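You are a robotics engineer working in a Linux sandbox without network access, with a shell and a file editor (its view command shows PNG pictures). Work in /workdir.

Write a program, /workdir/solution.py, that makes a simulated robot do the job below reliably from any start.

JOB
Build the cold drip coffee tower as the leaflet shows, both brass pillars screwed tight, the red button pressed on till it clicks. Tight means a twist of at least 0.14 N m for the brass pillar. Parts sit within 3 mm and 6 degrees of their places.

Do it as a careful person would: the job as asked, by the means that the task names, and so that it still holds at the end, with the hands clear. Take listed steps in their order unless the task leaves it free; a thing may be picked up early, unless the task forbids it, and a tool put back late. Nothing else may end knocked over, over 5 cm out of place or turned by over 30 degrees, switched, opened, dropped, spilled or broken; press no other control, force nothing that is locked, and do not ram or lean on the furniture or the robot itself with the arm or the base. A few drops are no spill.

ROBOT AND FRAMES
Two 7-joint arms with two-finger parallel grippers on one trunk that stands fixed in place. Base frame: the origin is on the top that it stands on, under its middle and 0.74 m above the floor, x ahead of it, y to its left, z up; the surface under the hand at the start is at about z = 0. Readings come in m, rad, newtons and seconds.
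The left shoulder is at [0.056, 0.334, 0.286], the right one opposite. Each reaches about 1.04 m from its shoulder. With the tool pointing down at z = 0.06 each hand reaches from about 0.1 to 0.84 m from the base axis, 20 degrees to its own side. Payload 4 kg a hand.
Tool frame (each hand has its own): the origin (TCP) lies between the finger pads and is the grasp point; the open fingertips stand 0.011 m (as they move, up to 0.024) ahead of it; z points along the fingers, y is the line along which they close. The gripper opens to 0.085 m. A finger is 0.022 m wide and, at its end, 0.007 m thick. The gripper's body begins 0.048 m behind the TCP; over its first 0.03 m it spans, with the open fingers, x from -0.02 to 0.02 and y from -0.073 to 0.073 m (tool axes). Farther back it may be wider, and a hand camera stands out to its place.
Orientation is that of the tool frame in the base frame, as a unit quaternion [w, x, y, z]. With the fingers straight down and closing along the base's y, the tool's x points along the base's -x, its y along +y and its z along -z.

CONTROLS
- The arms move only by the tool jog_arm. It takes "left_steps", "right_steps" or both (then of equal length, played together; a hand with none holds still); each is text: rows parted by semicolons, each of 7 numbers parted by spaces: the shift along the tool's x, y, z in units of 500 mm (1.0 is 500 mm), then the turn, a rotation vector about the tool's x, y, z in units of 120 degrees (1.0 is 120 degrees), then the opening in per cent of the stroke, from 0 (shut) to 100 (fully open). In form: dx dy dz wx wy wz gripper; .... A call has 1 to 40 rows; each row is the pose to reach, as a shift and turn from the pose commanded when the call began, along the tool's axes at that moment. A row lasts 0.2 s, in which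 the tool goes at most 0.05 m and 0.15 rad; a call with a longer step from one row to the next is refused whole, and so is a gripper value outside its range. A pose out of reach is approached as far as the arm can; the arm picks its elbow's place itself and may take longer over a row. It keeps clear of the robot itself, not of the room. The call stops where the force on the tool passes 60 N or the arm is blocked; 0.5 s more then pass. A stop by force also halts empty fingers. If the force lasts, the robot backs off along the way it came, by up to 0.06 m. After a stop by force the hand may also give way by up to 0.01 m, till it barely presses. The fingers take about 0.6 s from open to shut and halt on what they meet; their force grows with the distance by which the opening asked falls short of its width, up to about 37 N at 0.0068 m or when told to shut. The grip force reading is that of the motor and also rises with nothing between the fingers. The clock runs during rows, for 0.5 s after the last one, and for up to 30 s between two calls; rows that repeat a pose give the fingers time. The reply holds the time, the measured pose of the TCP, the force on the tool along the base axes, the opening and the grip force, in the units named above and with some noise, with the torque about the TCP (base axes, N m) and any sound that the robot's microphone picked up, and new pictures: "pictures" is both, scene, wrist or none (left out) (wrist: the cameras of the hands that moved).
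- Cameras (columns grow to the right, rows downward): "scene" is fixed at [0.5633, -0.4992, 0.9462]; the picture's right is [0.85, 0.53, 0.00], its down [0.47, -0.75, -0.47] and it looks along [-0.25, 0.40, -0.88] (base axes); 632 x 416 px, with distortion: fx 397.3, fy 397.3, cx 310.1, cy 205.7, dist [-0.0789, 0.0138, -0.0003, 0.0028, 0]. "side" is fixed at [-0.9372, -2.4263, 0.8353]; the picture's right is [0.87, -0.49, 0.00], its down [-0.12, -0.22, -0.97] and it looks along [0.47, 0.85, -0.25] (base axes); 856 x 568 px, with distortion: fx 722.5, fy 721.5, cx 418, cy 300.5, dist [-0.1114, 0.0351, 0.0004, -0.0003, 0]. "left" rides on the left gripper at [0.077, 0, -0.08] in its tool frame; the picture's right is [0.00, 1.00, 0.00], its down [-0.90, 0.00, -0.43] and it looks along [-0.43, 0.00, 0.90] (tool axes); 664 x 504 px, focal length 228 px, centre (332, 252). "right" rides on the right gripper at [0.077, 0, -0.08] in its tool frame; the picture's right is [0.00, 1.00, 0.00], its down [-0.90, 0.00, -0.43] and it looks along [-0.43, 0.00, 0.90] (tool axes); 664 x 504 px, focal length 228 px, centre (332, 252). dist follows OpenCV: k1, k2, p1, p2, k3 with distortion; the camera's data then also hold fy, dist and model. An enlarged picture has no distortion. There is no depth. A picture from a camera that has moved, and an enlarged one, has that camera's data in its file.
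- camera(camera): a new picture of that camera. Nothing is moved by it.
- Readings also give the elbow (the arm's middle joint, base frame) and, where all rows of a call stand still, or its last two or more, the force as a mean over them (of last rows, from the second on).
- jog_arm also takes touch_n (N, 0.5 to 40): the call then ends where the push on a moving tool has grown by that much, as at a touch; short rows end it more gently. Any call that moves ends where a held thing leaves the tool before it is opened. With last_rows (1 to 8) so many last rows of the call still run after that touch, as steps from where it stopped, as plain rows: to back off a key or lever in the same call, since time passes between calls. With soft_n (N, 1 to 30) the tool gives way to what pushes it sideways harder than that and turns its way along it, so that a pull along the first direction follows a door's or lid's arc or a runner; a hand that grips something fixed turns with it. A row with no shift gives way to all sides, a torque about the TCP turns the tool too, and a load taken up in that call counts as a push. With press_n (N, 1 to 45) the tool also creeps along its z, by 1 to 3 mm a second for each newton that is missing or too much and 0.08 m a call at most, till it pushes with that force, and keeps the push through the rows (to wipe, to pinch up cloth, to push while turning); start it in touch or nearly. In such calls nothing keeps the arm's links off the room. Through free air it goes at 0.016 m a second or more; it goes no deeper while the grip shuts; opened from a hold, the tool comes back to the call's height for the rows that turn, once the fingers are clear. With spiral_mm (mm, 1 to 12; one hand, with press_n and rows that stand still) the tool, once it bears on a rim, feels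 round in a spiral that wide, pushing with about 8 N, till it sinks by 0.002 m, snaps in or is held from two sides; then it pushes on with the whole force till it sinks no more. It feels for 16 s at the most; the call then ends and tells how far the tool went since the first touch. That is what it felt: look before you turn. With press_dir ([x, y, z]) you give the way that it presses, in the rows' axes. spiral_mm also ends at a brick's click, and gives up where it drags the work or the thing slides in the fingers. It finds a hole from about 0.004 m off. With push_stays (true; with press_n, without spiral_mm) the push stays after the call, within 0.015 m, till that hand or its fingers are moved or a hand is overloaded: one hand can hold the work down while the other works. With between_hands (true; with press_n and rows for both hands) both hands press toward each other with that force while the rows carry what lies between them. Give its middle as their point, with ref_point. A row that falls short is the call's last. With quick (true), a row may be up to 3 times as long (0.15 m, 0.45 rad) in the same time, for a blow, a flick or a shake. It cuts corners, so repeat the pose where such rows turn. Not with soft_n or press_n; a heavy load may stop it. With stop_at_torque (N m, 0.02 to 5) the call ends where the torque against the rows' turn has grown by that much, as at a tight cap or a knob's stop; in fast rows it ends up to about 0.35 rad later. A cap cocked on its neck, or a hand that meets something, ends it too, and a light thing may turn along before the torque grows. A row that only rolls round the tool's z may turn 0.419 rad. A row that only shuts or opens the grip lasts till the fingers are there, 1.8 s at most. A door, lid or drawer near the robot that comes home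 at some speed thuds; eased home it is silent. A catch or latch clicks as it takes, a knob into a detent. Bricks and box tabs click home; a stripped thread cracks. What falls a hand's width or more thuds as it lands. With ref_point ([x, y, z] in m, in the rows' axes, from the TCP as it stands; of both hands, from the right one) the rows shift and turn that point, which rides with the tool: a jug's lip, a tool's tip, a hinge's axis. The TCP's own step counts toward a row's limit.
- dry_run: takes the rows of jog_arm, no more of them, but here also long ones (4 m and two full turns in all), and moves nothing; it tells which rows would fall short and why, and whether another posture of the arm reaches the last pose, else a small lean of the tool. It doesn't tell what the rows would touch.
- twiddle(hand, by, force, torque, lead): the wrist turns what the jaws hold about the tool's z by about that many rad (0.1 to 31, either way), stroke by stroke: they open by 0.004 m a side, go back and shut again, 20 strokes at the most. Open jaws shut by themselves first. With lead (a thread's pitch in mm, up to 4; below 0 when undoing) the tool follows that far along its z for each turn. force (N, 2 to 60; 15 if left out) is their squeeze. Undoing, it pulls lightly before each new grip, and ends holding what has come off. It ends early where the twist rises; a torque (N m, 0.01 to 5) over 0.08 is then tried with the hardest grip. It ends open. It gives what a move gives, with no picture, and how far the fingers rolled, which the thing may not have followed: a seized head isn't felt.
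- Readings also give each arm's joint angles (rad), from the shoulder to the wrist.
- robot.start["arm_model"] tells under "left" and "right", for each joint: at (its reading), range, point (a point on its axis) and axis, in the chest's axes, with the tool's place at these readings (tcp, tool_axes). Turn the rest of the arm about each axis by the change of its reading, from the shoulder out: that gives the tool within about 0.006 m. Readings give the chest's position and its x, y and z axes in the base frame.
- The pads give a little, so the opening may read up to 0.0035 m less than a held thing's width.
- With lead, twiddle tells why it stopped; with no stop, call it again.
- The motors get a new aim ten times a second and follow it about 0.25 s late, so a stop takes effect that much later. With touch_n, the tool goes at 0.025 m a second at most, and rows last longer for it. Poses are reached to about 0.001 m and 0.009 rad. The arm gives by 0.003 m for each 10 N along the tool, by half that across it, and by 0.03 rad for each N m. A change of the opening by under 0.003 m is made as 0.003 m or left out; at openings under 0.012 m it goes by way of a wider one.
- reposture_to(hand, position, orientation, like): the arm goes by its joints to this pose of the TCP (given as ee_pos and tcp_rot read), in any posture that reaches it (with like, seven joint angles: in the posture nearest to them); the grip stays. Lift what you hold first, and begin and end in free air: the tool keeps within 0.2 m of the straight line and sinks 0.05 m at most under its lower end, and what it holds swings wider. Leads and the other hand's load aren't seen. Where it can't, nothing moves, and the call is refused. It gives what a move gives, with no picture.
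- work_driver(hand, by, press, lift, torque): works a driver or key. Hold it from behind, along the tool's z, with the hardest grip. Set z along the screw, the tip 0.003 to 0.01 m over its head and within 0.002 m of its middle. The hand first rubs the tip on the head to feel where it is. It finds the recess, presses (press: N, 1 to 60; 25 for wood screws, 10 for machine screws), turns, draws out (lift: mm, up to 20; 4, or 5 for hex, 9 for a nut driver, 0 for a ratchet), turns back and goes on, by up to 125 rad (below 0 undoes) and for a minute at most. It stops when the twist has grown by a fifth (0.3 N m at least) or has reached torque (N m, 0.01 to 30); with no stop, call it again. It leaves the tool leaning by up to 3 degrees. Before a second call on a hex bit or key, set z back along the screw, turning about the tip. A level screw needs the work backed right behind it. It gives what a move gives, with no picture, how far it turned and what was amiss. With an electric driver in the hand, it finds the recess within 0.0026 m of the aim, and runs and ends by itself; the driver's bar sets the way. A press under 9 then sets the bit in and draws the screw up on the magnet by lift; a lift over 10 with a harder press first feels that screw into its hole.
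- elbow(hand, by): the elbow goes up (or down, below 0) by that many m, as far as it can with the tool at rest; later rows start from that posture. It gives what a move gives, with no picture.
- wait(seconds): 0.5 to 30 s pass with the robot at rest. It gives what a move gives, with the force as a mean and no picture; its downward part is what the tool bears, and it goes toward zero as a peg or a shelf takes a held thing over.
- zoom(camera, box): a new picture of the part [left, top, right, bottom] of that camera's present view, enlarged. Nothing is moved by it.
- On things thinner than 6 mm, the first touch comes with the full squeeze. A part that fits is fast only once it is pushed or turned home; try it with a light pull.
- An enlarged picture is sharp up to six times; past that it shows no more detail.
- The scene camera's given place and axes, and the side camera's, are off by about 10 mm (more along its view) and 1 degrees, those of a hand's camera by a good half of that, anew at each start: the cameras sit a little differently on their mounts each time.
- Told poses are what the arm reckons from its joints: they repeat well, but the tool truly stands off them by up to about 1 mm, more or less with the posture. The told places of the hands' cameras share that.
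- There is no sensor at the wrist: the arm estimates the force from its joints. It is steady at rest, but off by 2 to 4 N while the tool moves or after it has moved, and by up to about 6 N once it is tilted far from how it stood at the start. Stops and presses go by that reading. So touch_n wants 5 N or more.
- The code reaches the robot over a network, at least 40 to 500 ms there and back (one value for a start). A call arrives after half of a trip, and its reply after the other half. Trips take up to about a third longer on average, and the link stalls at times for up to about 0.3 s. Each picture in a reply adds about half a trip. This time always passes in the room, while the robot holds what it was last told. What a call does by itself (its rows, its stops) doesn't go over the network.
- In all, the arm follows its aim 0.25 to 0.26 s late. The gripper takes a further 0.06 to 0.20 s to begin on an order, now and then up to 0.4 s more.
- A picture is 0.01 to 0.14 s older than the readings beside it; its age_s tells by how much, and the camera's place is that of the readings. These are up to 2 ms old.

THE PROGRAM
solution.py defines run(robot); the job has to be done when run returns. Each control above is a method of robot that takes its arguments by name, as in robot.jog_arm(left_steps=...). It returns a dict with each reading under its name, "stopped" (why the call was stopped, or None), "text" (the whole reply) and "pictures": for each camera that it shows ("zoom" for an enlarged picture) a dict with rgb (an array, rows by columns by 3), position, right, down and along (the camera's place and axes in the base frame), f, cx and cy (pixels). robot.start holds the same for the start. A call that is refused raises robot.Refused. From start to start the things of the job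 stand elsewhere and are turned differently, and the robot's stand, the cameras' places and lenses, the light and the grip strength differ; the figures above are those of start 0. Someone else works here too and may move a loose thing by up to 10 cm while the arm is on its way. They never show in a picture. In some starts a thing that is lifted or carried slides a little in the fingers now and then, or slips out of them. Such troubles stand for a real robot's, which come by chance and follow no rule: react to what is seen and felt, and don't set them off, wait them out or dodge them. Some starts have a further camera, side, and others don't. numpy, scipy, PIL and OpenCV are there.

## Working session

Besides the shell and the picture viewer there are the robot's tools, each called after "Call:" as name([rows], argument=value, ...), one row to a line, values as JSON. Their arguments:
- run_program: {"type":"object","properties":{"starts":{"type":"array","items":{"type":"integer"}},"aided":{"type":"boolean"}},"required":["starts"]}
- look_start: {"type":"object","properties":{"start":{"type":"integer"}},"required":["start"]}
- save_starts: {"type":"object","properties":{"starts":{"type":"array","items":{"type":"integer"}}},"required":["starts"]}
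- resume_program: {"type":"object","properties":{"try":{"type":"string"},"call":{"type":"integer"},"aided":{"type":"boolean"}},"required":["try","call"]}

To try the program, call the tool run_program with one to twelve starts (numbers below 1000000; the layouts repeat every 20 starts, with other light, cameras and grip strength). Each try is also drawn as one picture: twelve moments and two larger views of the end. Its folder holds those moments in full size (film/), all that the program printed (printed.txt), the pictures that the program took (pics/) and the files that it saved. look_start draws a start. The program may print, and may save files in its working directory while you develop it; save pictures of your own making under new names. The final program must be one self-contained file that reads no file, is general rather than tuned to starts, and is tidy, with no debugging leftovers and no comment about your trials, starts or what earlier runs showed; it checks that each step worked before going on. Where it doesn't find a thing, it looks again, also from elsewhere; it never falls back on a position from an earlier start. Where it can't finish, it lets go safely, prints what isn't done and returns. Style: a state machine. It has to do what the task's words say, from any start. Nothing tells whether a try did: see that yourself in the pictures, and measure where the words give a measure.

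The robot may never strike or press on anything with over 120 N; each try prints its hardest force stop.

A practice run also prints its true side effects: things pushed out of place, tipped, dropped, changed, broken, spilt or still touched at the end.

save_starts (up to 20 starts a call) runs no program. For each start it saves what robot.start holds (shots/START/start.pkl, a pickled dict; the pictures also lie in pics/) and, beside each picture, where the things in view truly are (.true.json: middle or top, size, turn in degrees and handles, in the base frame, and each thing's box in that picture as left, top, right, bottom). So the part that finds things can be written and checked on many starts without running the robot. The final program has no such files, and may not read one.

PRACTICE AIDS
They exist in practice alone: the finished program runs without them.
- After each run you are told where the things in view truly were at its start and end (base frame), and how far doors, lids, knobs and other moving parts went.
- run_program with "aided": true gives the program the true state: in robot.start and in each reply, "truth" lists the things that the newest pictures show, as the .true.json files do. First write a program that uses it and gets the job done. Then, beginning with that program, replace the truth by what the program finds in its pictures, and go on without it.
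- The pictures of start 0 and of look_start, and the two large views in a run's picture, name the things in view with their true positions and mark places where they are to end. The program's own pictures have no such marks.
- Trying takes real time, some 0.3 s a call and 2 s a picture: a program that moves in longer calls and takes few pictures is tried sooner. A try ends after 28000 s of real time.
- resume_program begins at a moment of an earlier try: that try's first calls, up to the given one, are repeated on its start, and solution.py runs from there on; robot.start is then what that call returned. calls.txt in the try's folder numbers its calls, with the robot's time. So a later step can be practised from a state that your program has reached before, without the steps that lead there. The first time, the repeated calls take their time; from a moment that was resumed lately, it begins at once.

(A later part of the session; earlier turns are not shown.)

Call:
run_program(starts=[141,142,143,144,145,146,147,148,149,150])

```text
start 141: the program ran to its end; ended at 978 s after 509 calls; force stops 0; side effects: none; picture: runs/033_start141/film.png
truly, at the start (base frame, m): drip tower base middle [0.234, 0.001, 0.061], turned -59.0 degrees; cork coaster middle [0.185, 0.171, 0.021], turned -93.0 degrees; glass carafe middle [0.366, -0.406, 0.036], turned 98.0 degrees; carafe collar middle [0.359, -0.161, 0.015], turned 116.0 degrees; walnut deck middle [0.259, 0.328, 0.02], turned -93.0 degrees; walnut deck middle [0.349, 0.323, 0.02], turned -93.0 degrees; pillar finial middle [0.296, 0.214, 0.019], turned -124.0 degrees; pillar finial middle [0.347, -0.064, 0.011], turned -91.0 degrees; amber coffee chamber middle [0.023, -0.111, 0.026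], turned -158.0 degrees; stem filter middle [0.284, -0.24, 0.03], turned 29.0 degrees; drip spreader middle [0.456, -0.286, 0.007], turned 88.0 degrees; drip valve seat middle [0.348, -0.319, 0.028], turned -159.0 degrees; valve rod middle [0.315, -0.387, 0.05], turned -90.0 degrees; blue water tank middle [0.093, -0.428, 0.023], turned 117.0 degrees; tank lid middle [0.157, -0.331, 0.016], turned 65.0 degrees; brass pillar middle [0.347, 0.202, 0.051], turned -93.0 degrees
truly, at the end (base frame, m): drip tower base middle [0.234, 0.001, 0.061], turned -60.0 degrees; cork coaster middle [0.234, 0.002, 0.022], turned -127.0 degrees; glass carafe middle [0.234, 0.002, 0.052], turned -159.0 degrees; carafe collar middle [0.234, 0.002, 0.081], turned 156.0 degrees; walnut deck middle [0.234, 0.001, 0.104], turned -59.0 degrees; walnut deck middle [0.234, 0.002, 0.178], turned 120.0 degrees; pillar finial middle [0.205, 0.051, 0.193], turned -161.0 degrees; pillar finial middle [0.264, -0.048, 0.193], turned -90.0 degrees; amber coffee chamber middle [0.234, 0.001, 0.12], turned -108.0 degrees; stem filter middle [0.234, 0.001, 0.12], turned 47.0 degrees; drip spreader middle [0.235, 0.002, 0.147], turned 138.0 degrees; drip valve seat middle [0.233, 0.002, 0.18], turned -90.0 degrees; valve rod middle [0.233, 0.002, 0.214], turned -11.0 degrees; blue water tank middle [0.233, 0.003, 0.209], turned -54.0 degrees; tank lid middle [0.233, 0.003, 0.236], turned -132.0 degrees; brass pillar middle [0.205, 0.051, 0.151], turned -137.0 degrees
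The tower is built.

start 142: the program ran to its end; ended at 987 s after 530 calls; force stops 0; side effects: none; picture: runs/033_start142/film.png
truly, at the start (base frame, m): drip tower base middle [0.189, 0.051, 0.061], turned 2.0 degrees; cork coaster middle [0.181, 0.209, 0.021], turned -89.0 degrees; glass carafe middle [0.083, -0.099, 0.028], turned -94.0 degrees; carafe collar middle [0.513, -0.304, 0.007], turned -132.0 degrees; walnut deck middle [0.242, 0.37, 0.02], turned -89.0 degrees; walnut deck middle [0.332, 0.373, 0.02], turned -89.0 degrees; pillar finial middle [0.265, 0.251, 0.019], turned -89.0 degrees; pillar finial middle [0.182, 0.384, 0.019], turned 156.0 degrees; amber coffee chamber middle [0.346, -0.012, 0.026], turned 117.0 degrees; stem filter middle [0.295, -0.187, 0.03], turned -90.0 degrees; drip spreader middle [0.363, -0.162, 0.015], turned 104.0 degrees; drip valve seat middle [0.259, -0.279, 0.028], turned 144.0 degrees; valve rod middle [0.315, -0.337, 0.05], turned -90.0 degrees; blue water tank middle [0.119, -0.22, 0.023], turned -158.0 degrees; tank lid middle [0.375, -0.381, 0.015], turned 101.0 degrees; brass pillar middle [0.34, 0.253, 0.051], turned -89.0 degrees
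truly, at the end (base frame, m): drip tower base middle [0.188, 0.051, 0.061], turned 1.0 degrees; cork coaster middle [0.188, 0.051, 0.022], turned -139.0 degrees; glass carafe middle [0.187, 0.051, 0.052], turned -35.0 degrees; carafe collar middle [0.188, 0.051, 0.081], turned -52.0 degrees; walnut deck middle [0.188, 0.051, 0.104], turned -179.0 degrees; walnut deck middle [0.188, 0.05, 0.178], turned -179.0 degrees; pillar finial middle [0.131, 0.05, 0.193], turned -59.0 degrees; pillar finial middle [0.246, 0.052, 0.193], turned 56.0 degrees; amber coffee chamber middle [0.188, 0.051, 0.12], turned 147.0 degrees; stem filter middle [0.188, 0.052, 0.12], turned -44.0 degrees; drip spreader middle [0.188, 0.052, 0.147], turned 154.0 degrees; drip valve seat middle [0.187, 0.051, 0.18], turned -126.0 degrees; valve rod middle [0.187, 0.052, 0.214], turned 0.0 degrees; blue water tank middle [0.188, 0.052, 0.209], turned -169.0 degrees; tank lid middle [0.187, 0.052, 0.236], turned -170.0 degrees; brass pillar middle [0.246, 0.052, 0.151], turned -122.0 degrees
The tower is built.

start 143: the program ran to its end; ended at 893 s after 503 calls; force stops 0; side effects: none; picture: runs/033_start143/film.png
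truly, at the start (base frame, m): drip tower base middle [0.29, 0.065, 0.061], turned -31.0 degrees; cork coaster middle [0.31, 0.21, 0.021], turned -90.0 degrees; glass carafe middle [0.258, -0.245, 0.034], turned 170.0 degrees; carafe collar middle [0.399, -0.098, 0.015], turned 39.0 degrees; walnut deck middle [0.375, 0.37, 0.02], turned -90.0 degrees; walnut deck middle [0.465, 0.37, 0.02], turned -90.0 degrees; pillar finial middle [0.395, 0.25, 0.019], turned -90.0 degrees; pillar finial middle [0.123, 0.171, 0.011], turned -97.0 degrees; amber coffee chamber middle [0.479, -0.308, 0.034], turned -156.0 degrees; stem filter middle [0.395, -0.187, 0.03], turned -90.0 degrees; drip spreader middle [0.458, 0.106, 0.007], turned 88.0 degrees; drip valve seat middle [0.216, -0.079, 0.02], turned 119.0 degrees; valve rod middle [0.415, -0.337, 0.05], turned -90.0 degrees; blue water tank middle [0.305, -0.37, 0.029], turned 114.0 degrees; tank lid middle [0.586, -0.224, 0.01], turned 59.0 degrees; brass pillar middle [0.47, 0.25, 0.051], turned -90.0 degrees
truly, at the end (base frame, m): drip tower base middle [0.29, 0.066, 0.061], turned -32.0 degrees; cork coaster middle [0.29, 0.066, 0.022], turned -131.0 degrees; glass carafe middle [0.29, 0.066, 0.052], turned -160.0 degrees; carafe collar middle [0.291, 0.066, 0.081], turned 39.0 degrees; walnut deck middle [0.29, 0.066, 0.104], turned 148.0 degrees; walnut deck middle [0.29, 0.066, 0.178], turned 148.0 degrees; pillar finial middle [0.339, 0.035, 0.193], turned -100.0 degrees; pillar finial middle [0.241, 0.097, 0.193], turned -136.0 degrees; amber coffee chamber middle [0.291, 0.066, 0.12], turned -106.0 degrees; stem filter middle [0.291, 0.066, 0.12], turned -62.0 degrees; drip spreader middle [0.29, 0.066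, 0.147], turned 67.0 degrees; drip valve seat middle [0.29, 0.066, 0.18], turned 119.0 degrees; valve rod middle [0.29, 0.066, 0.214], turned -30.0 degrees; blue water tank middle [0.29, 0.066, 0.209], turned -137.0 degrees; tank lid middle [0.29, 0.066, 0.236], turned -154.0 degrees; brass pillar middle [0.241, 0.097, 0.151], turned -135.0 degrees
The tower is built.

start 144: the program ran to its end; ended at 938 s after 504 calls; force stops 0; side effects: none; picture: runs/033_start144/film.png
truly, at the start (base frame, m): drip tower base middle [0.208, 0.102, 0.061], turned 20.0 degrees; cork coaster middle [0.21, 0.26, 0.021], turned -90.0 degrees; glass carafe middle [0.132, -0.016, 0.028], turned 172.0 degrees; carafe collar middle [0.338, -0.024, 0.015], turned -28.0 degrees; walnut deck middle [0.275, 0.42, 0.02], turned -90.0 degrees; walnut deck middle [0.365, 0.42, 0.02], turned -90.0 degrees; pillar finial middle [0.295, 0.3, 0.019], turned -90.0 degrees; pillar finial middle [0.442, 0.435, 0.011], turned 69.0 degrees; amber coffee chamber middle [0.216, -0.407, 0.026], turned -122.0 degrees; stem filter middle [0.27, -0.193, 0.03], turned 107.0 degrees; drip spreader middle [0.553, -0.266, 0.007], turned 168.0 degrees; drip valve seat middle [0.359, -0.222, 0.028], turned -46.0 degrees; valve rod middle [0.315, -0.287, 0.05], turned -90.0 degrees; blue water tank middle [0.2, -0.14, 0.031], turned 162.0 degrees; tank lid middle [0.354, 0.161, 0.01], turned -164.0 degrees; brass pillar middle [0.37, 0.3, 0.051], turned -90.0 degrees
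truly, at the end (base frame, m): drip tower base middle [0.208, 0.102, 0.061], turned 20.0 degrees; cork coaster middle [0.208, 0.102, 0.022], turned -130.0 degrees; glass carafe middle [0.208, 0.103, 0.052], turned -168.0 degrees; carafe collar middle [0.208, 0.103, 0.081], turned -8.0 degrees; walnut deck middle [0.209, 0.102, 0.104], turned -160.0 degrees; walnut deck middle [0.209, 0.101, 0.178], turned -160.0 degrees; pillar finial middle [0.154, 0.082, 0.193], turned 160.0 degrees; pillar finial middle [0.263, 0.121, 0.193], turned 19.0 degrees; amber coffee chamber middle [0.209, 0.101, 0.12], turned 99.0 degrees; stem filter middle [0.209, 0.102, 0.12], turned 147.0 degrees; drip spreader middle [0.21, 0.101, 0.147], turned -132.0 degrees; drip valve seat middle [0.209, 0.101, 0.18], turned 14.0 degrees; valve rod middle [0.209, 0.101, 0.214], turned -10.0 degrees; blue water tank middle [0.209, 0.102, 0.209], turned 172.0 degrees; tank lid middle [0.209, 0.102, 0.236], turned -135.0 degrees; brass pillar middle [0.263, 0.122, 0.151], turned -103.0 degrees
The tower is built.

start 145: the program ran to its end; ended at 968 s after 516 calls; force stops 0; side effects: none; picture: runs/033_start145/film.png
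truly, at the start (base frame, m): drip tower base middle [0.29, 0.088, 0.061], turned -15.0 degrees; cork coaster middle [0.31, 0.21, 0.021], turned -90.0 degrees; glass carafe middle [0.272, -0.056, 0.033], turned 63.0 degrees; carafe collar middle [0.356, -0.02, 0.007], turned -60.0 degrees; walnut deck middle [0.375, 0.37, 0.02], turned -90.0 degrees; walnut deck middle [0.465, 0.37, 0.02], turned -90.0 degrees; pillar finial middle [0.4, 0.26, 0.019], turned 5.0 degrees; pillar finial middle [0.486, 0.104, 0.011], turned -58.0 degrees; amber coffee chamber middle [0.245, -0.405, 0.026], turned -89.0 degrees; stem filter middle [0.404, -0.231, 0.03], turned 85.0 degrees; drip spreader middle [0.479, -0.347, 0.015], turned -104.0 degrees; drip valve seat middle [0.195, -0.156, 0.02], turned 115.0 degrees; valve rod middle [0.415, -0.337, 0.05], turned -90.0 degrees; blue water tank middle [0.342, -0.313, 0.031], turned -113.0 degrees; tank lid middle [0.454, -0.006, 0.01], turned -129.0 degrees; brass pillar middle [0.47, 0.25, 0.051], turned -90.0 degrees
truly, at the end (base frame, m): drip tower base middle [0.29, 0.088, 0.061], turned -15.0 degrees; cork coaster middle [0.29, 0.089, 0.022], turned -100.0 degrees; glass carafe middle [0.291, 0.09, 0.052], turned 84.0 degrees; carafe collar middle [0.291, 0.089, 0.081], turned 10.0 degrees; walnut deck middle [0.29, 0.087, 0.104], turned 165.0 degrees; walnut deck middle [0.29, 0.088, 0.178], turned 165.0 degrees; pillar finial middle [0.234, 0.103, 0.193], turned -24.0 degrees; pillar finial middle [0.346, 0.073, 0.193], turned -49.0 degrees; amber coffee chamber middle [0.291, 0.087, 0.12], turned 62.0 degrees; stem filter middle [0.291, 0.087, 0.12], turned 164.0 degrees; drip spreader middle [0.291, 0.087,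 0.147], turned 37.0 degrees; drip valve seat middle [0.291, 0.088, 0.18], turned 174.0 degrees; valve rod middle [0.291, 0.087, 0.214], turned 10.0 degrees; blue water tank middle [0.291, 0.087, 0.209], turned -13.0 degrees; tank lid middle [0.292, 0.087, 0.236], turned -80.0 degrees; brass pillar middle [0.234, 0.103, 0.151], turned -143.0 degrees
The tower is built.

start 146: the program ran to its end; ended at 969 s after 538 calls; force stops 0; side effects: none; picture: runs/033_start146/film.png
truly, at the start (base frame, m): drip tower base middle [0.282, 0.109, 0.061], turned -24.0 degrees; cork coaster middle [0.26, 0.26, 0.021], turned -90.0 degrees; glass carafe middle [0.109, 0.205, 0.028], turned 137.0 degrees; carafe collar middle [0.243, -0.122, 0.015], turned -106.0 degrees; walnut deck middle [0.325, 0.42, 0.02], turned -90.0 degrees; walnut deck middle [0.415, 0.42, 0.02], turned -90.0 degrees; pillar finial middle [0.343, 0.319, 0.019], turned 12.0 degrees; pillar finial middle [0.269, 0.354, 0.019], turned 179.0 degrees; amber coffee chamber middle [0.276, -0.252, 0.034], turned 79.0 degrees; stem filter middle [0.325, -0.169, 0.03], turned 75.0 degrees; drip spreader middle [0.553, -0.19, 0.007], turned 42.0 degrees; drip valve seat middle [0.082, -0.138, 0.02], turned -43.0 degrees; valve rod middle [0.365, -0.287, 0.05], turned -90.0 degrees; blue water tank middle [0.291, -0.368, 0.023], turned -92.0 degrees; tank lid middle [0.452, -0.313, 0.015], turned 129.0 degrees; brass pillar middle [0.42, 0.3, 0.051], turned -90.0 degrees
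truly, at the end (base frame, m): drip tower base middle [0.283, 0.109, 0.061], turned -24.0 degrees; cork coaster middle [0.283, 0.109, 0.022], turned -90.0 degrees; glass carafe middle [0.283, 0.109, 0.052], turned 107.0 degrees; carafe collar middle [0.283, 0.109, 0.081], turned -86.0 degrees; walnut deck middle [0.283, 0.109, 0.104], turned -24.0 degrees; walnut deck middle [0.282, 0.109, 0.178], turned 155.0 degrees; pillar finial middle [0.335, 0.086, 0.193], turned -79.0 degrees; pillar finial middle [0.23, 0.133, 0.193], turned 169.0 degrees; amber coffee chamber middle [0.282, 0.109, 0.12], turned 179.0 degrees; stem filter middle [0.282, 0.109, 0.12], turned 103.0 degrees; drip spreader middle [0.281, 0.109, 0.147], turned 112.0 degrees; drip valve seat middle [0.283, 0.108, 0.18], turned 37.0 degrees; valve rod middle [0.284, 0.108, 0.214], turned 10.0 degrees; blue water tank middle [0.283, 0.108, 0.209], turned -61.0 degrees; tank lid middle [0.284, 0.109, 0.236], turned -151.0 degrees; brass pillar middle [0.23, 0.133, 0.151], turned -129.0 degrees
carafe, approach: the right arm stopped: it fell short
lower deck, pick: the deck slipped out of the fingers
upper deck, pick: the deck slipped out of the fingers
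The tower is built.

start 147: the program ran to its end; ended at 874 s after 497 calls; force stops 0; side effects: none; picture: runs/033_start147/film.png
truly, at the start (base frame, m): drip tower base middle [0.317, 0.058, 0.061], turned -96.0 degrees; cork coaster middle [0.289, 0.213, 0.021], turned -92.0 degrees; glass carafe middle [0.395, -0.082, 0.036], turned -166.0 degrees; carafe collar middle [0.47, -0.32, 0.015], turned -14.0 degrees; walnut deck middle [0.36, 0.37, 0.02], turned -92.0 degrees; walnut deck middle [0.45, 0.367, 0.02], turned -92.0 degrees; pillar finial middle [0.375, 0.25, 0.019], turned -92.0 degrees; pillar finial middle [0.234, 0.016, 0.011], turned -157.0 degrees; amber coffee chamber middle [0.455, -0.243, 0.034], turned -13.0 degrees; stem filter middle [0.378, -0.23, 0.03], turned -151.0 degrees; drip spreader middle [0.472, -0.11, 0.015], turned -90.0 degrees; drip valve seat middle [0.581, -0.291, 0.02], turned -27.0 degrees; valve rod middle [0.415, -0.337, 0.05], turned -90.0 degrees; blue water tank middle [0.194, -0.246, 0.023], turned 173.0 degrees; tank lid middle [0.395, -0.47, 0.01], turned 89.0 degrees; brass pillar middle [0.45, 0.247, 0.051], turned -92.0 degrees
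truly, at the end (base frame, m): drip tower base middle [0.317, 0.057, 0.061], turned -95.0 degrees; cork coaster middle [0.318, 0.057, 0.022], turned -92.0 degrees; glass carafe middle [0.318, 0.058, 0.052], turned -177.0 degrees; carafe collar middle [0.318, 0.058, 0.081], turned 45.0 degrees; walnut deck middle [0.317, 0.058, 0.104], turned 84.0 degrees; walnut deck middle [0.317, 0.057, 0.178], turned -95.0 degrees; pillar finial middle [0.322, 0.116, 0.193], turned -112.0 degrees; pillar finial middle [0.312, 0.0, 0.193], turned -77.0 degrees; amber coffee chamber middle [0.317, 0.059, 0.12], turned -3.0 degrees; stem filter middle [0.318, 0.058, 0.12], turned -115.0 degrees; drip spreader middle [0.317, 0.059, 0.147], turned -100.0 degrees; drip valve seat middle [0.318, 0.058, 0.18], turned 24.0 degrees; valve rod middle [0.318, 0.059, 0.214], turned -29.0 degrees; blue water tank middle [0.318, 0.059, 0.209], turned 93.0 degrees; tank lid middle [0.319, 0.059, 0.236], turned 169.0 degrees; brass pillar middle [0.322, 0.115, 0.151], turned -129.0 degrees
The tower is built.

start 148: the program ran to its end; ended at 971 s after 524 calls; force stops 0; side effects: none; picture: runs/033_start148/film.png
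truly, at the start (base frame, m): drip tower base middle [0.238, 0.03, 0.061], turned 4.0 degrees; cork coaster middle [0.26, 0.21, 0.021], turned -90.0 degrees; glass carafe middle [0.38, -0.025, 0.028], turned 114.0 degrees; carafe collar middle [0.235, -0.101, 0.015], turned 175.0 degrees; walnut deck middle [0.325, 0.37, 0.02], turned -90.0 degrees; walnut deck middle [0.415, 0.37, 0.02], turned -90.0 degrees; pillar finial middle [0.37, 0.265, 0.019], turned -70.0 degrees; pillar finial middle [0.542, 0.388, 0.011], turned -110.0 degrees; amber coffee chamber middle [0.271, -0.435, 0.026], turned 72.0 degrees; stem filter middle [0.345, -0.187, 0.03], turned -90.0 degrees; drip spreader middle [0.275, -0.193, 0.015], turned -112.0 degrees; drip valve seat middle [0.173, -0.269, 0.02], turned -173.0 degrees; valve rod middle [0.365, -0.337, 0.05], turned -90.0 degrees; blue water tank middle [0.097, -0.062, 0.023], turned 27.0 degrees; tank lid middle [0.542, -0.324, 0.01], turned 145.0 degrees; brass pillar middle [0.42, 0.25, 0.051], turned -90.0 degrees
truly, at the end (base frame, m): drip tower base middle [0.238, 0.03, 0.061], turned 3.0 degrees; cork coaster middle [0.238, 0.03, 0.022], turned -90.0 degrees; glass carafe middle [0.238, 0.03, 0.052], turned 154.0 degrees; carafe collar middle [0.238, 0.029, 0.081], turned 163.0 degrees; walnut deck middle [0.237, 0.03, 0.104], turned -177.0 degrees; walnut deck middle [0.238, 0.029, 0.178], turned -177.0 degrees; pillar finial middle [0.18, 0.026, 0.193], turned -111.0 degrees; pillar finial middle [0.295, 0.033, 0.193], turned -159.0 degrees; amber coffee chamber middle [0.238, 0.03, 0.12], turned -118.0 degrees; stem filter middle [0.238, 0.03, 0.12], turned -58.0 degrees; drip spreader middle [0.238, 0.03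, 0.147], turned -12.0 degrees; drip valve seat middle [0.238, 0.028, 0.18], turned -153.0 degrees; valve rod middle [0.238, 0.028, 0.214], turned 10.0 degrees; blue water tank middle [0.238, 0.028, 0.209], turned 66.0 degrees; tank lid middle [0.237, 0.027, 0.236], turned -117.0 degrees; brass pillar middle [0.296, 0.033, 0.151], turned -128.0 degrees
collar, pick: it doesn't show from just before the fingers
The tower is built.

start 149: the program ran to its end; ended at 1072 s after 516 calls; force stops 0; side effects: none; picture: runs/033_start149/film.png
truly, at the start (base frame, m): drip tower base middle [0.324, 0.043, 0.061], turned -6.0 degrees; cork coaster middle [0.294, 0.223, 0.021], turned -92.0 degrees; glass carafe middle [0.377, -0.079, 0.036], turned -9.0 degrees; carafe collar middle [0.457, 0.129, 0.007], turned 72.0 degrees; walnut deck middle [0.363, 0.381, 0.02], turned -92.0 degrees; walnut deck middle [0.453, 0.378, 0.02], turned -92.0 degrees; pillar finial middle [0.409, 0.264, 0.019], turned -20.0 degrees; pillar finial middle [0.261, -0.04, 0.011], turned 58.0 degrees; amber coffee chamber middle [0.31, -0.195, 0.034], turned -90.0 degrees; stem filter middle [0.395, -0.187, 0.03], turned -90.0 degrees; drip spreader middle [0.301, -0.119, 0.015], turned -178.0 degrees; drip valve seat middle [0.109, -0.111, 0.02], turned 77.0 degrees; valve rod middle [0.415, -0.337, 0.05], turned -90.0 degrees; blue water tank middle [0.465, -0.427, 0.023], turned 115.0 degrees; tank lid middle [0.506, -0.311, 0.017], turned 56.0 degrees; brass pillar middle [0.455, 0.258, 0.051], turned -92.0 degrees
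truly, at the end (base frame, m): drip tower base middle [0.324, 0.043, 0.061], turned -6.0 degrees; cork coaster middle [0.324, 0.042, 0.022], turned -1.0 degrees; glass carafe middle [0.324, 0.042, 0.052], turned 41.0 degrees; carafe collar middle [0.324, 0.042, 0.081], turned 52.0 degrees; walnut deck middle [0.324, 0.043, 0.104], turned 174.0 degrees; walnut deck middle [0.324, 0.043, 0.178], turned 173.0 degrees; pillar finial middle [0.266, 0.05, 0.193], turned -94.0 degrees; pillar finial middle [0.381, 0.037, 0.193], turned 117.0 degrees; amber coffee chamber middle [0.324, 0.042, 0.12], turned -31.0 degrees; stem filter middle [0.324, 0.041, 0.12], turned -50.0 degrees; drip spreader middle [0.325, 0.041, 0.147], turned -98.0 degrees; drip valve seat middle [0.325, 0.044, 0.18], turned 1.0 degrees; valve rod middle [0.324, 0.044, 0.214], turned -41.0 degrees; blue water tank middle [0.325, 0.044, 0.209], turned -175.0 degrees; tank lid middle [0.325, 0.044, 0.236], turned 58.0 degrees; brass pillar middle [0.266, 0.05, 0.151], turned -133.0 degrees
second finial, pick: it doesn't show from just before the fingers
The tower is built.

start 150: the program ran to its end; ended at 987 s after 522 calls; force stops 0; side effects: none; picture: runs/033_start150/film.png
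truly, at the start (base frame, m): drip tower base middle [0.234, 0.025, 0.061], turned 155.0 degrees; cork coaster middle [0.248, 0.172, 0.021], turned -83.0 degrees; glass carafe middle [0.072, -0.106, 0.028], turned -36.0 degrees; carafe collar middle [0.403, -0.308, 0.015], turned 133.0 degrees; walnut deck middle [0.292, 0.339, 0.02], turned -83.0 degrees; walnut deck middle [0.381, 0.35, 0.02], turned -83.0 degrees; pillar finial middle [0.289, 0.24, 0.019], turned -83.0 degrees; pillar finial middle [0.378, 0.08, 0.011], turned -108.0 degrees; amber coffee chamber middle [0.384, -0.09, 0.026], turned -19.0 degrees; stem filter middle [0.345, -0.237, 0.03], turned -90.0 degrees; drip spreader middle [0.422, -0.503, 0.007], turned 126.0 degrees; drip valve seat middle [0.297, -0.328, 0.028], turned 123.0 degrees; valve rod middle [0.365, -0.387, 0.05], turned -90.0 degrees; blue water tank middle [0.283, -0.48, 0.023], turned -99.0 degrees; tank lid middle [0.224, -0.11, 0.015], turned 157.0 degrees; brass pillar middle [0.401, 0.232, 0.051], turned -83.0 degrees
truly, at the end (base frame, m): drip tower base middle [0.234, 0.025, 0.061], turned 155.0 degrees; cork coaster middle [0.234, 0.025, 0.022], turned -73.0 degrees; glass carafe middle [0.235, 0.025, 0.052], turned 3.0 degrees; carafe collar middle [0.235, 0.024, 0.081], turned -117.0 degrees; walnut deck middle [0.234, 0.024, 0.104], turned 156.0 degrees; walnut deck middle [0.234, 0.025, 0.178], turned 155.0 degrees; pillar finial middle [0.182, 0.049, 0.193], turned -73.0 degrees; pillar finial middle [0.287, 0.001, 0.193], turned -101.0 degrees; amber coffee chamber middle [0.234, 0.024, 0.12], turned -29.0 degrees; stem filter middle [0.235, 0.024, 0.12], turned -39.0 degrees; drip spreader middle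 [0.234, 0.024, 0.147], turned -144.0 degrees; drip valve seat middle [0.234, 0.025, 0.18], turned -168.0 degrees; valve rod middle [0.235, 0.025, 0.214], turned 10.0 degrees; blue water tank middle [0.235, 0.025, 0.209], turned 41.0 degrees; tank lid middle [0.235, 0.024, 0.236], turned 127.0 degrees; brass pillar middle [0.181, 0.049, 0.151], turned -138.0 degrees
second finial, pick: it doesn't show from just before the fingers
The tower is built.
```

View /workdir/runs/033_start148/film.png

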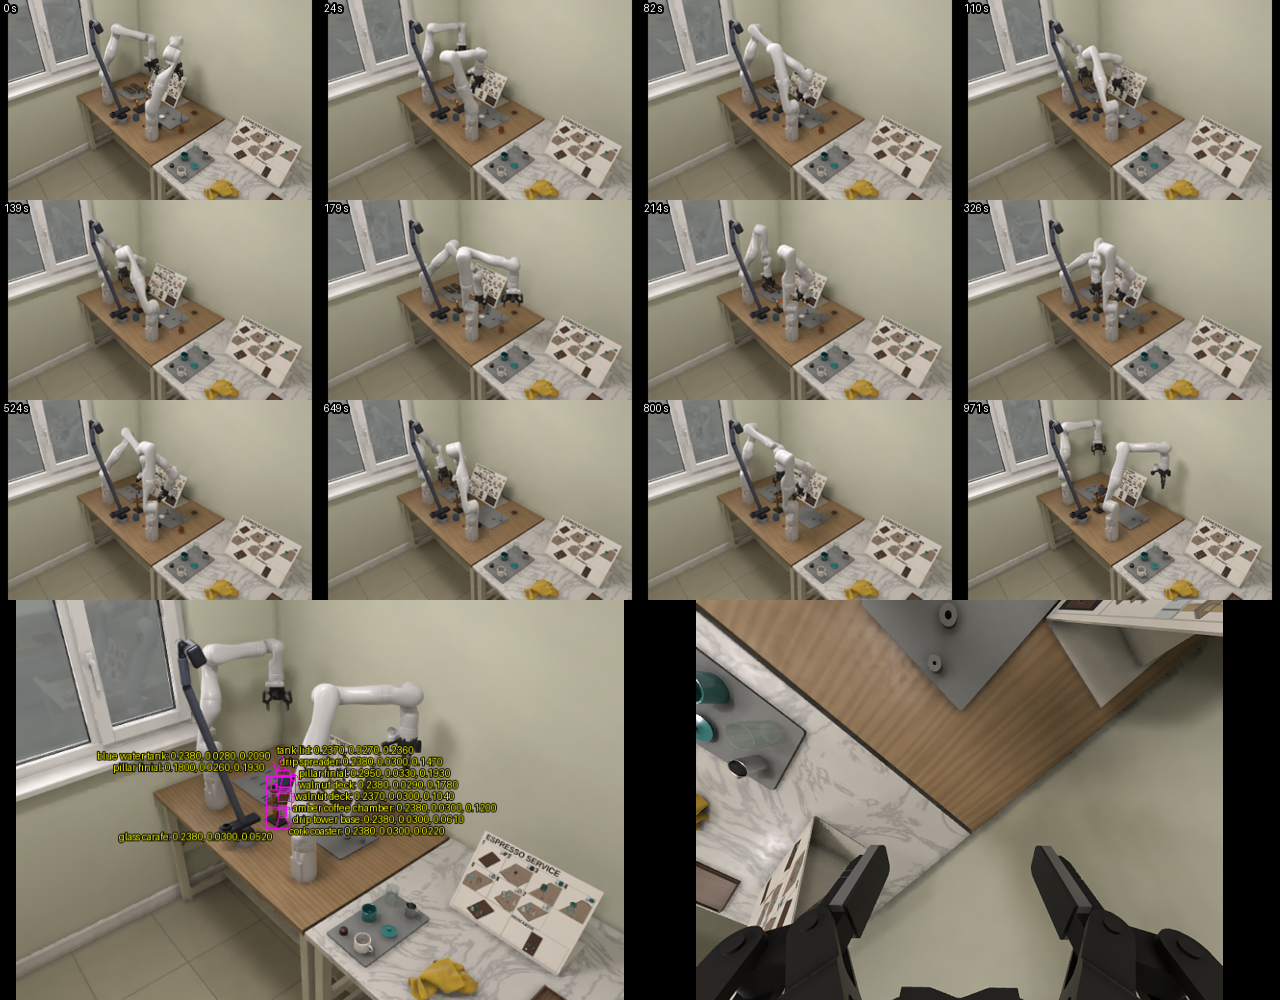

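```bash
cd /workdir; cat src/i_steps.py; grep -n "centring" -B12 -A12 src/j_scene.py; ls runs/033_start148 runs/033_start148/film
```

```text
# ------------------------------------------------------------ leaflet's steps

class Grip(NamedTuple):
    """Where a part is taken, in mm: the heights between which the fingers hold it, and its width there.
    They are asked to close by the squeeze more."""
    tips: float
    top: float
    width: float
    squeeze: float = 8

    @property
    def span(self):
        """How far (m) the part can slide in the fingers before it leaves them."""
        return (self.top - self.tips + 3) * MM


GRIPS = {
    "coaster": Grip(3.5, 9, 58), "carafe": Grip(16, 36, 56), "collar": Grip(6, 14, 46, 5), "deck": Grip(-2, 8, 60),
    "pillar": Grip(30, 66, 18), "chamber": Grip(22, 52, 42), "filter": Grip(35, 43, 12), "spreader": Grip(6, 13, 46),
    "finial": Grip(3, 14, 18), "seat": Grip(28, 39, 19.6), "rod": Grip(40, 83, 5.2), "stand": Grip(40, 83, 5.2),
    "tank": Grip(18, 46, 58), "lid": Grip(12, 20, 19.6), "button": Grip(4, 14, 16),
}


class Mate(NamedTuple):
    """The spot that takes a part: on what an earlier step built, where on that (mm) and how far round it to look."""
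    step: str
    x: float
    z: float
    radius: float

    @property
    def focus(self):
        return np.array([self.x, 0, self.z]) * MM, self.radius * MM


class Step(NamedTuple):
    """A part and its mates. In mm: how far below them it ends, over how much of that way it is guided,
    and how far short of its place it stands after a light push. A gate is a mate that it passes on its way.
    The centring is the share by which it is aimed from its mate toward the tower's axis, so that plays don't add up."""
    name: str
    kind: str
    mates: tuple
    depth: float
    guided: float
    short: float = 0
    gate: Mate = None
    centring: float = 0


STUDS = Mate("base", -SPAN, 121, 24), Mate("base", SPAN, 121, 24)
PINS = Mate("first pillar", 0, 87, 24), Mate("second pillar", 0, 87, 24)
CHAMBER_RIM = Mate("chamber", 0, 52, 26)
ROD_TIP = Mate("rod", 0, 85, 14)
STEPS = (
    Step("coaster", "coaster", (Mate("base", 0, 20.3, 38),), 2.3, 2.3),
    Step("carafe", "carafe", (Mate("coaster", 0, 9, 32),), 2.8, 2.8, centring=0.4),
    Step("collar", "collar", (Mate("carafe", 0, 56, 26),), 6.8, 6.8, centring=0.4),
    Step("lower deck", "deck", STUDS, 21, 21),
    Step("first pillar", "pillar", STUDS[:1], 13, 13, 4.5),
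    Step("second pillar", "pillar", STUDS[1:], 13, 13, 4.5),
    Step("chamber", "chamber", (Mate("lower deck", 0, 8, 45),), 14, 14),
    Step("filter", "filter", (CHAMBER_RIM,), 48, 48),
    Step("spreader", "spreader", (CHAMBER_RIM,), 6, 6),
    Step("upper deck", "deck", PINS, 20.2, 20.2),
    Step("first finial", "finial", PINS[:1], 12.2, 12.2),
    Step("second finial", "finial", PINS[1:], 12.2, 12.2),
    Step("seat", "seat", (Mate("upper deck", 0, 8, 45),), 22.2, 22.2),
    Step("rod", "rod", (Mate("seat", 0, 40, 18),), 28.5, 28.5),
    Step("tank", "tank", (Mate("seat", 0, 40, 32),), 13.8, 13.8),
    Step("lid", "lid", (Mate("tank", 0, 46, 33),), 7, 7, gate=ROD_TIP),
    Step("button", "button", (ROD_TIP,), 9, 9, 4.5),
)
LID_BORE = 6 * MM
99-        """Takes the whole tower along with its top board, which was seen at a new pose."""
100-        change = self.platform.nearest_pose(pose) * self.platform.pose.inverse()
101-        for part in self.tower.values():
102-            part.pose = change * part.pose
103-
104-    def spots(self, step):
105-        """Where the step's mates are."""
106-        return [self.tower[mate.step].pose.apply(mate.focus[0]) for mate in step.mates]
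107-
108-    def seated(self, step, spots):
109-        """The pose in which the step's part ends."""
110-        place, yaw = np.mean(spots, axis=0) - UP * step.depth * MM, np.arctan2(*(spots[-1] - spots[0])[1::-1])
111:        return upright(place + step.centring * (self.platform.middle - place) * [1, 1, 0], yaw)
runs/033_start148:
calls.txt
film
film.png
pics
printed.txt
solution.py

runs/033_start148/film:
00_0s.png
01_24s.png
02_82s.png
03_110s.png
04_139s.png
05_179s.png
06_214s.png
07_326s.png
08_524s.png
09_649s.png
10_800s.png
11_971s.png
```

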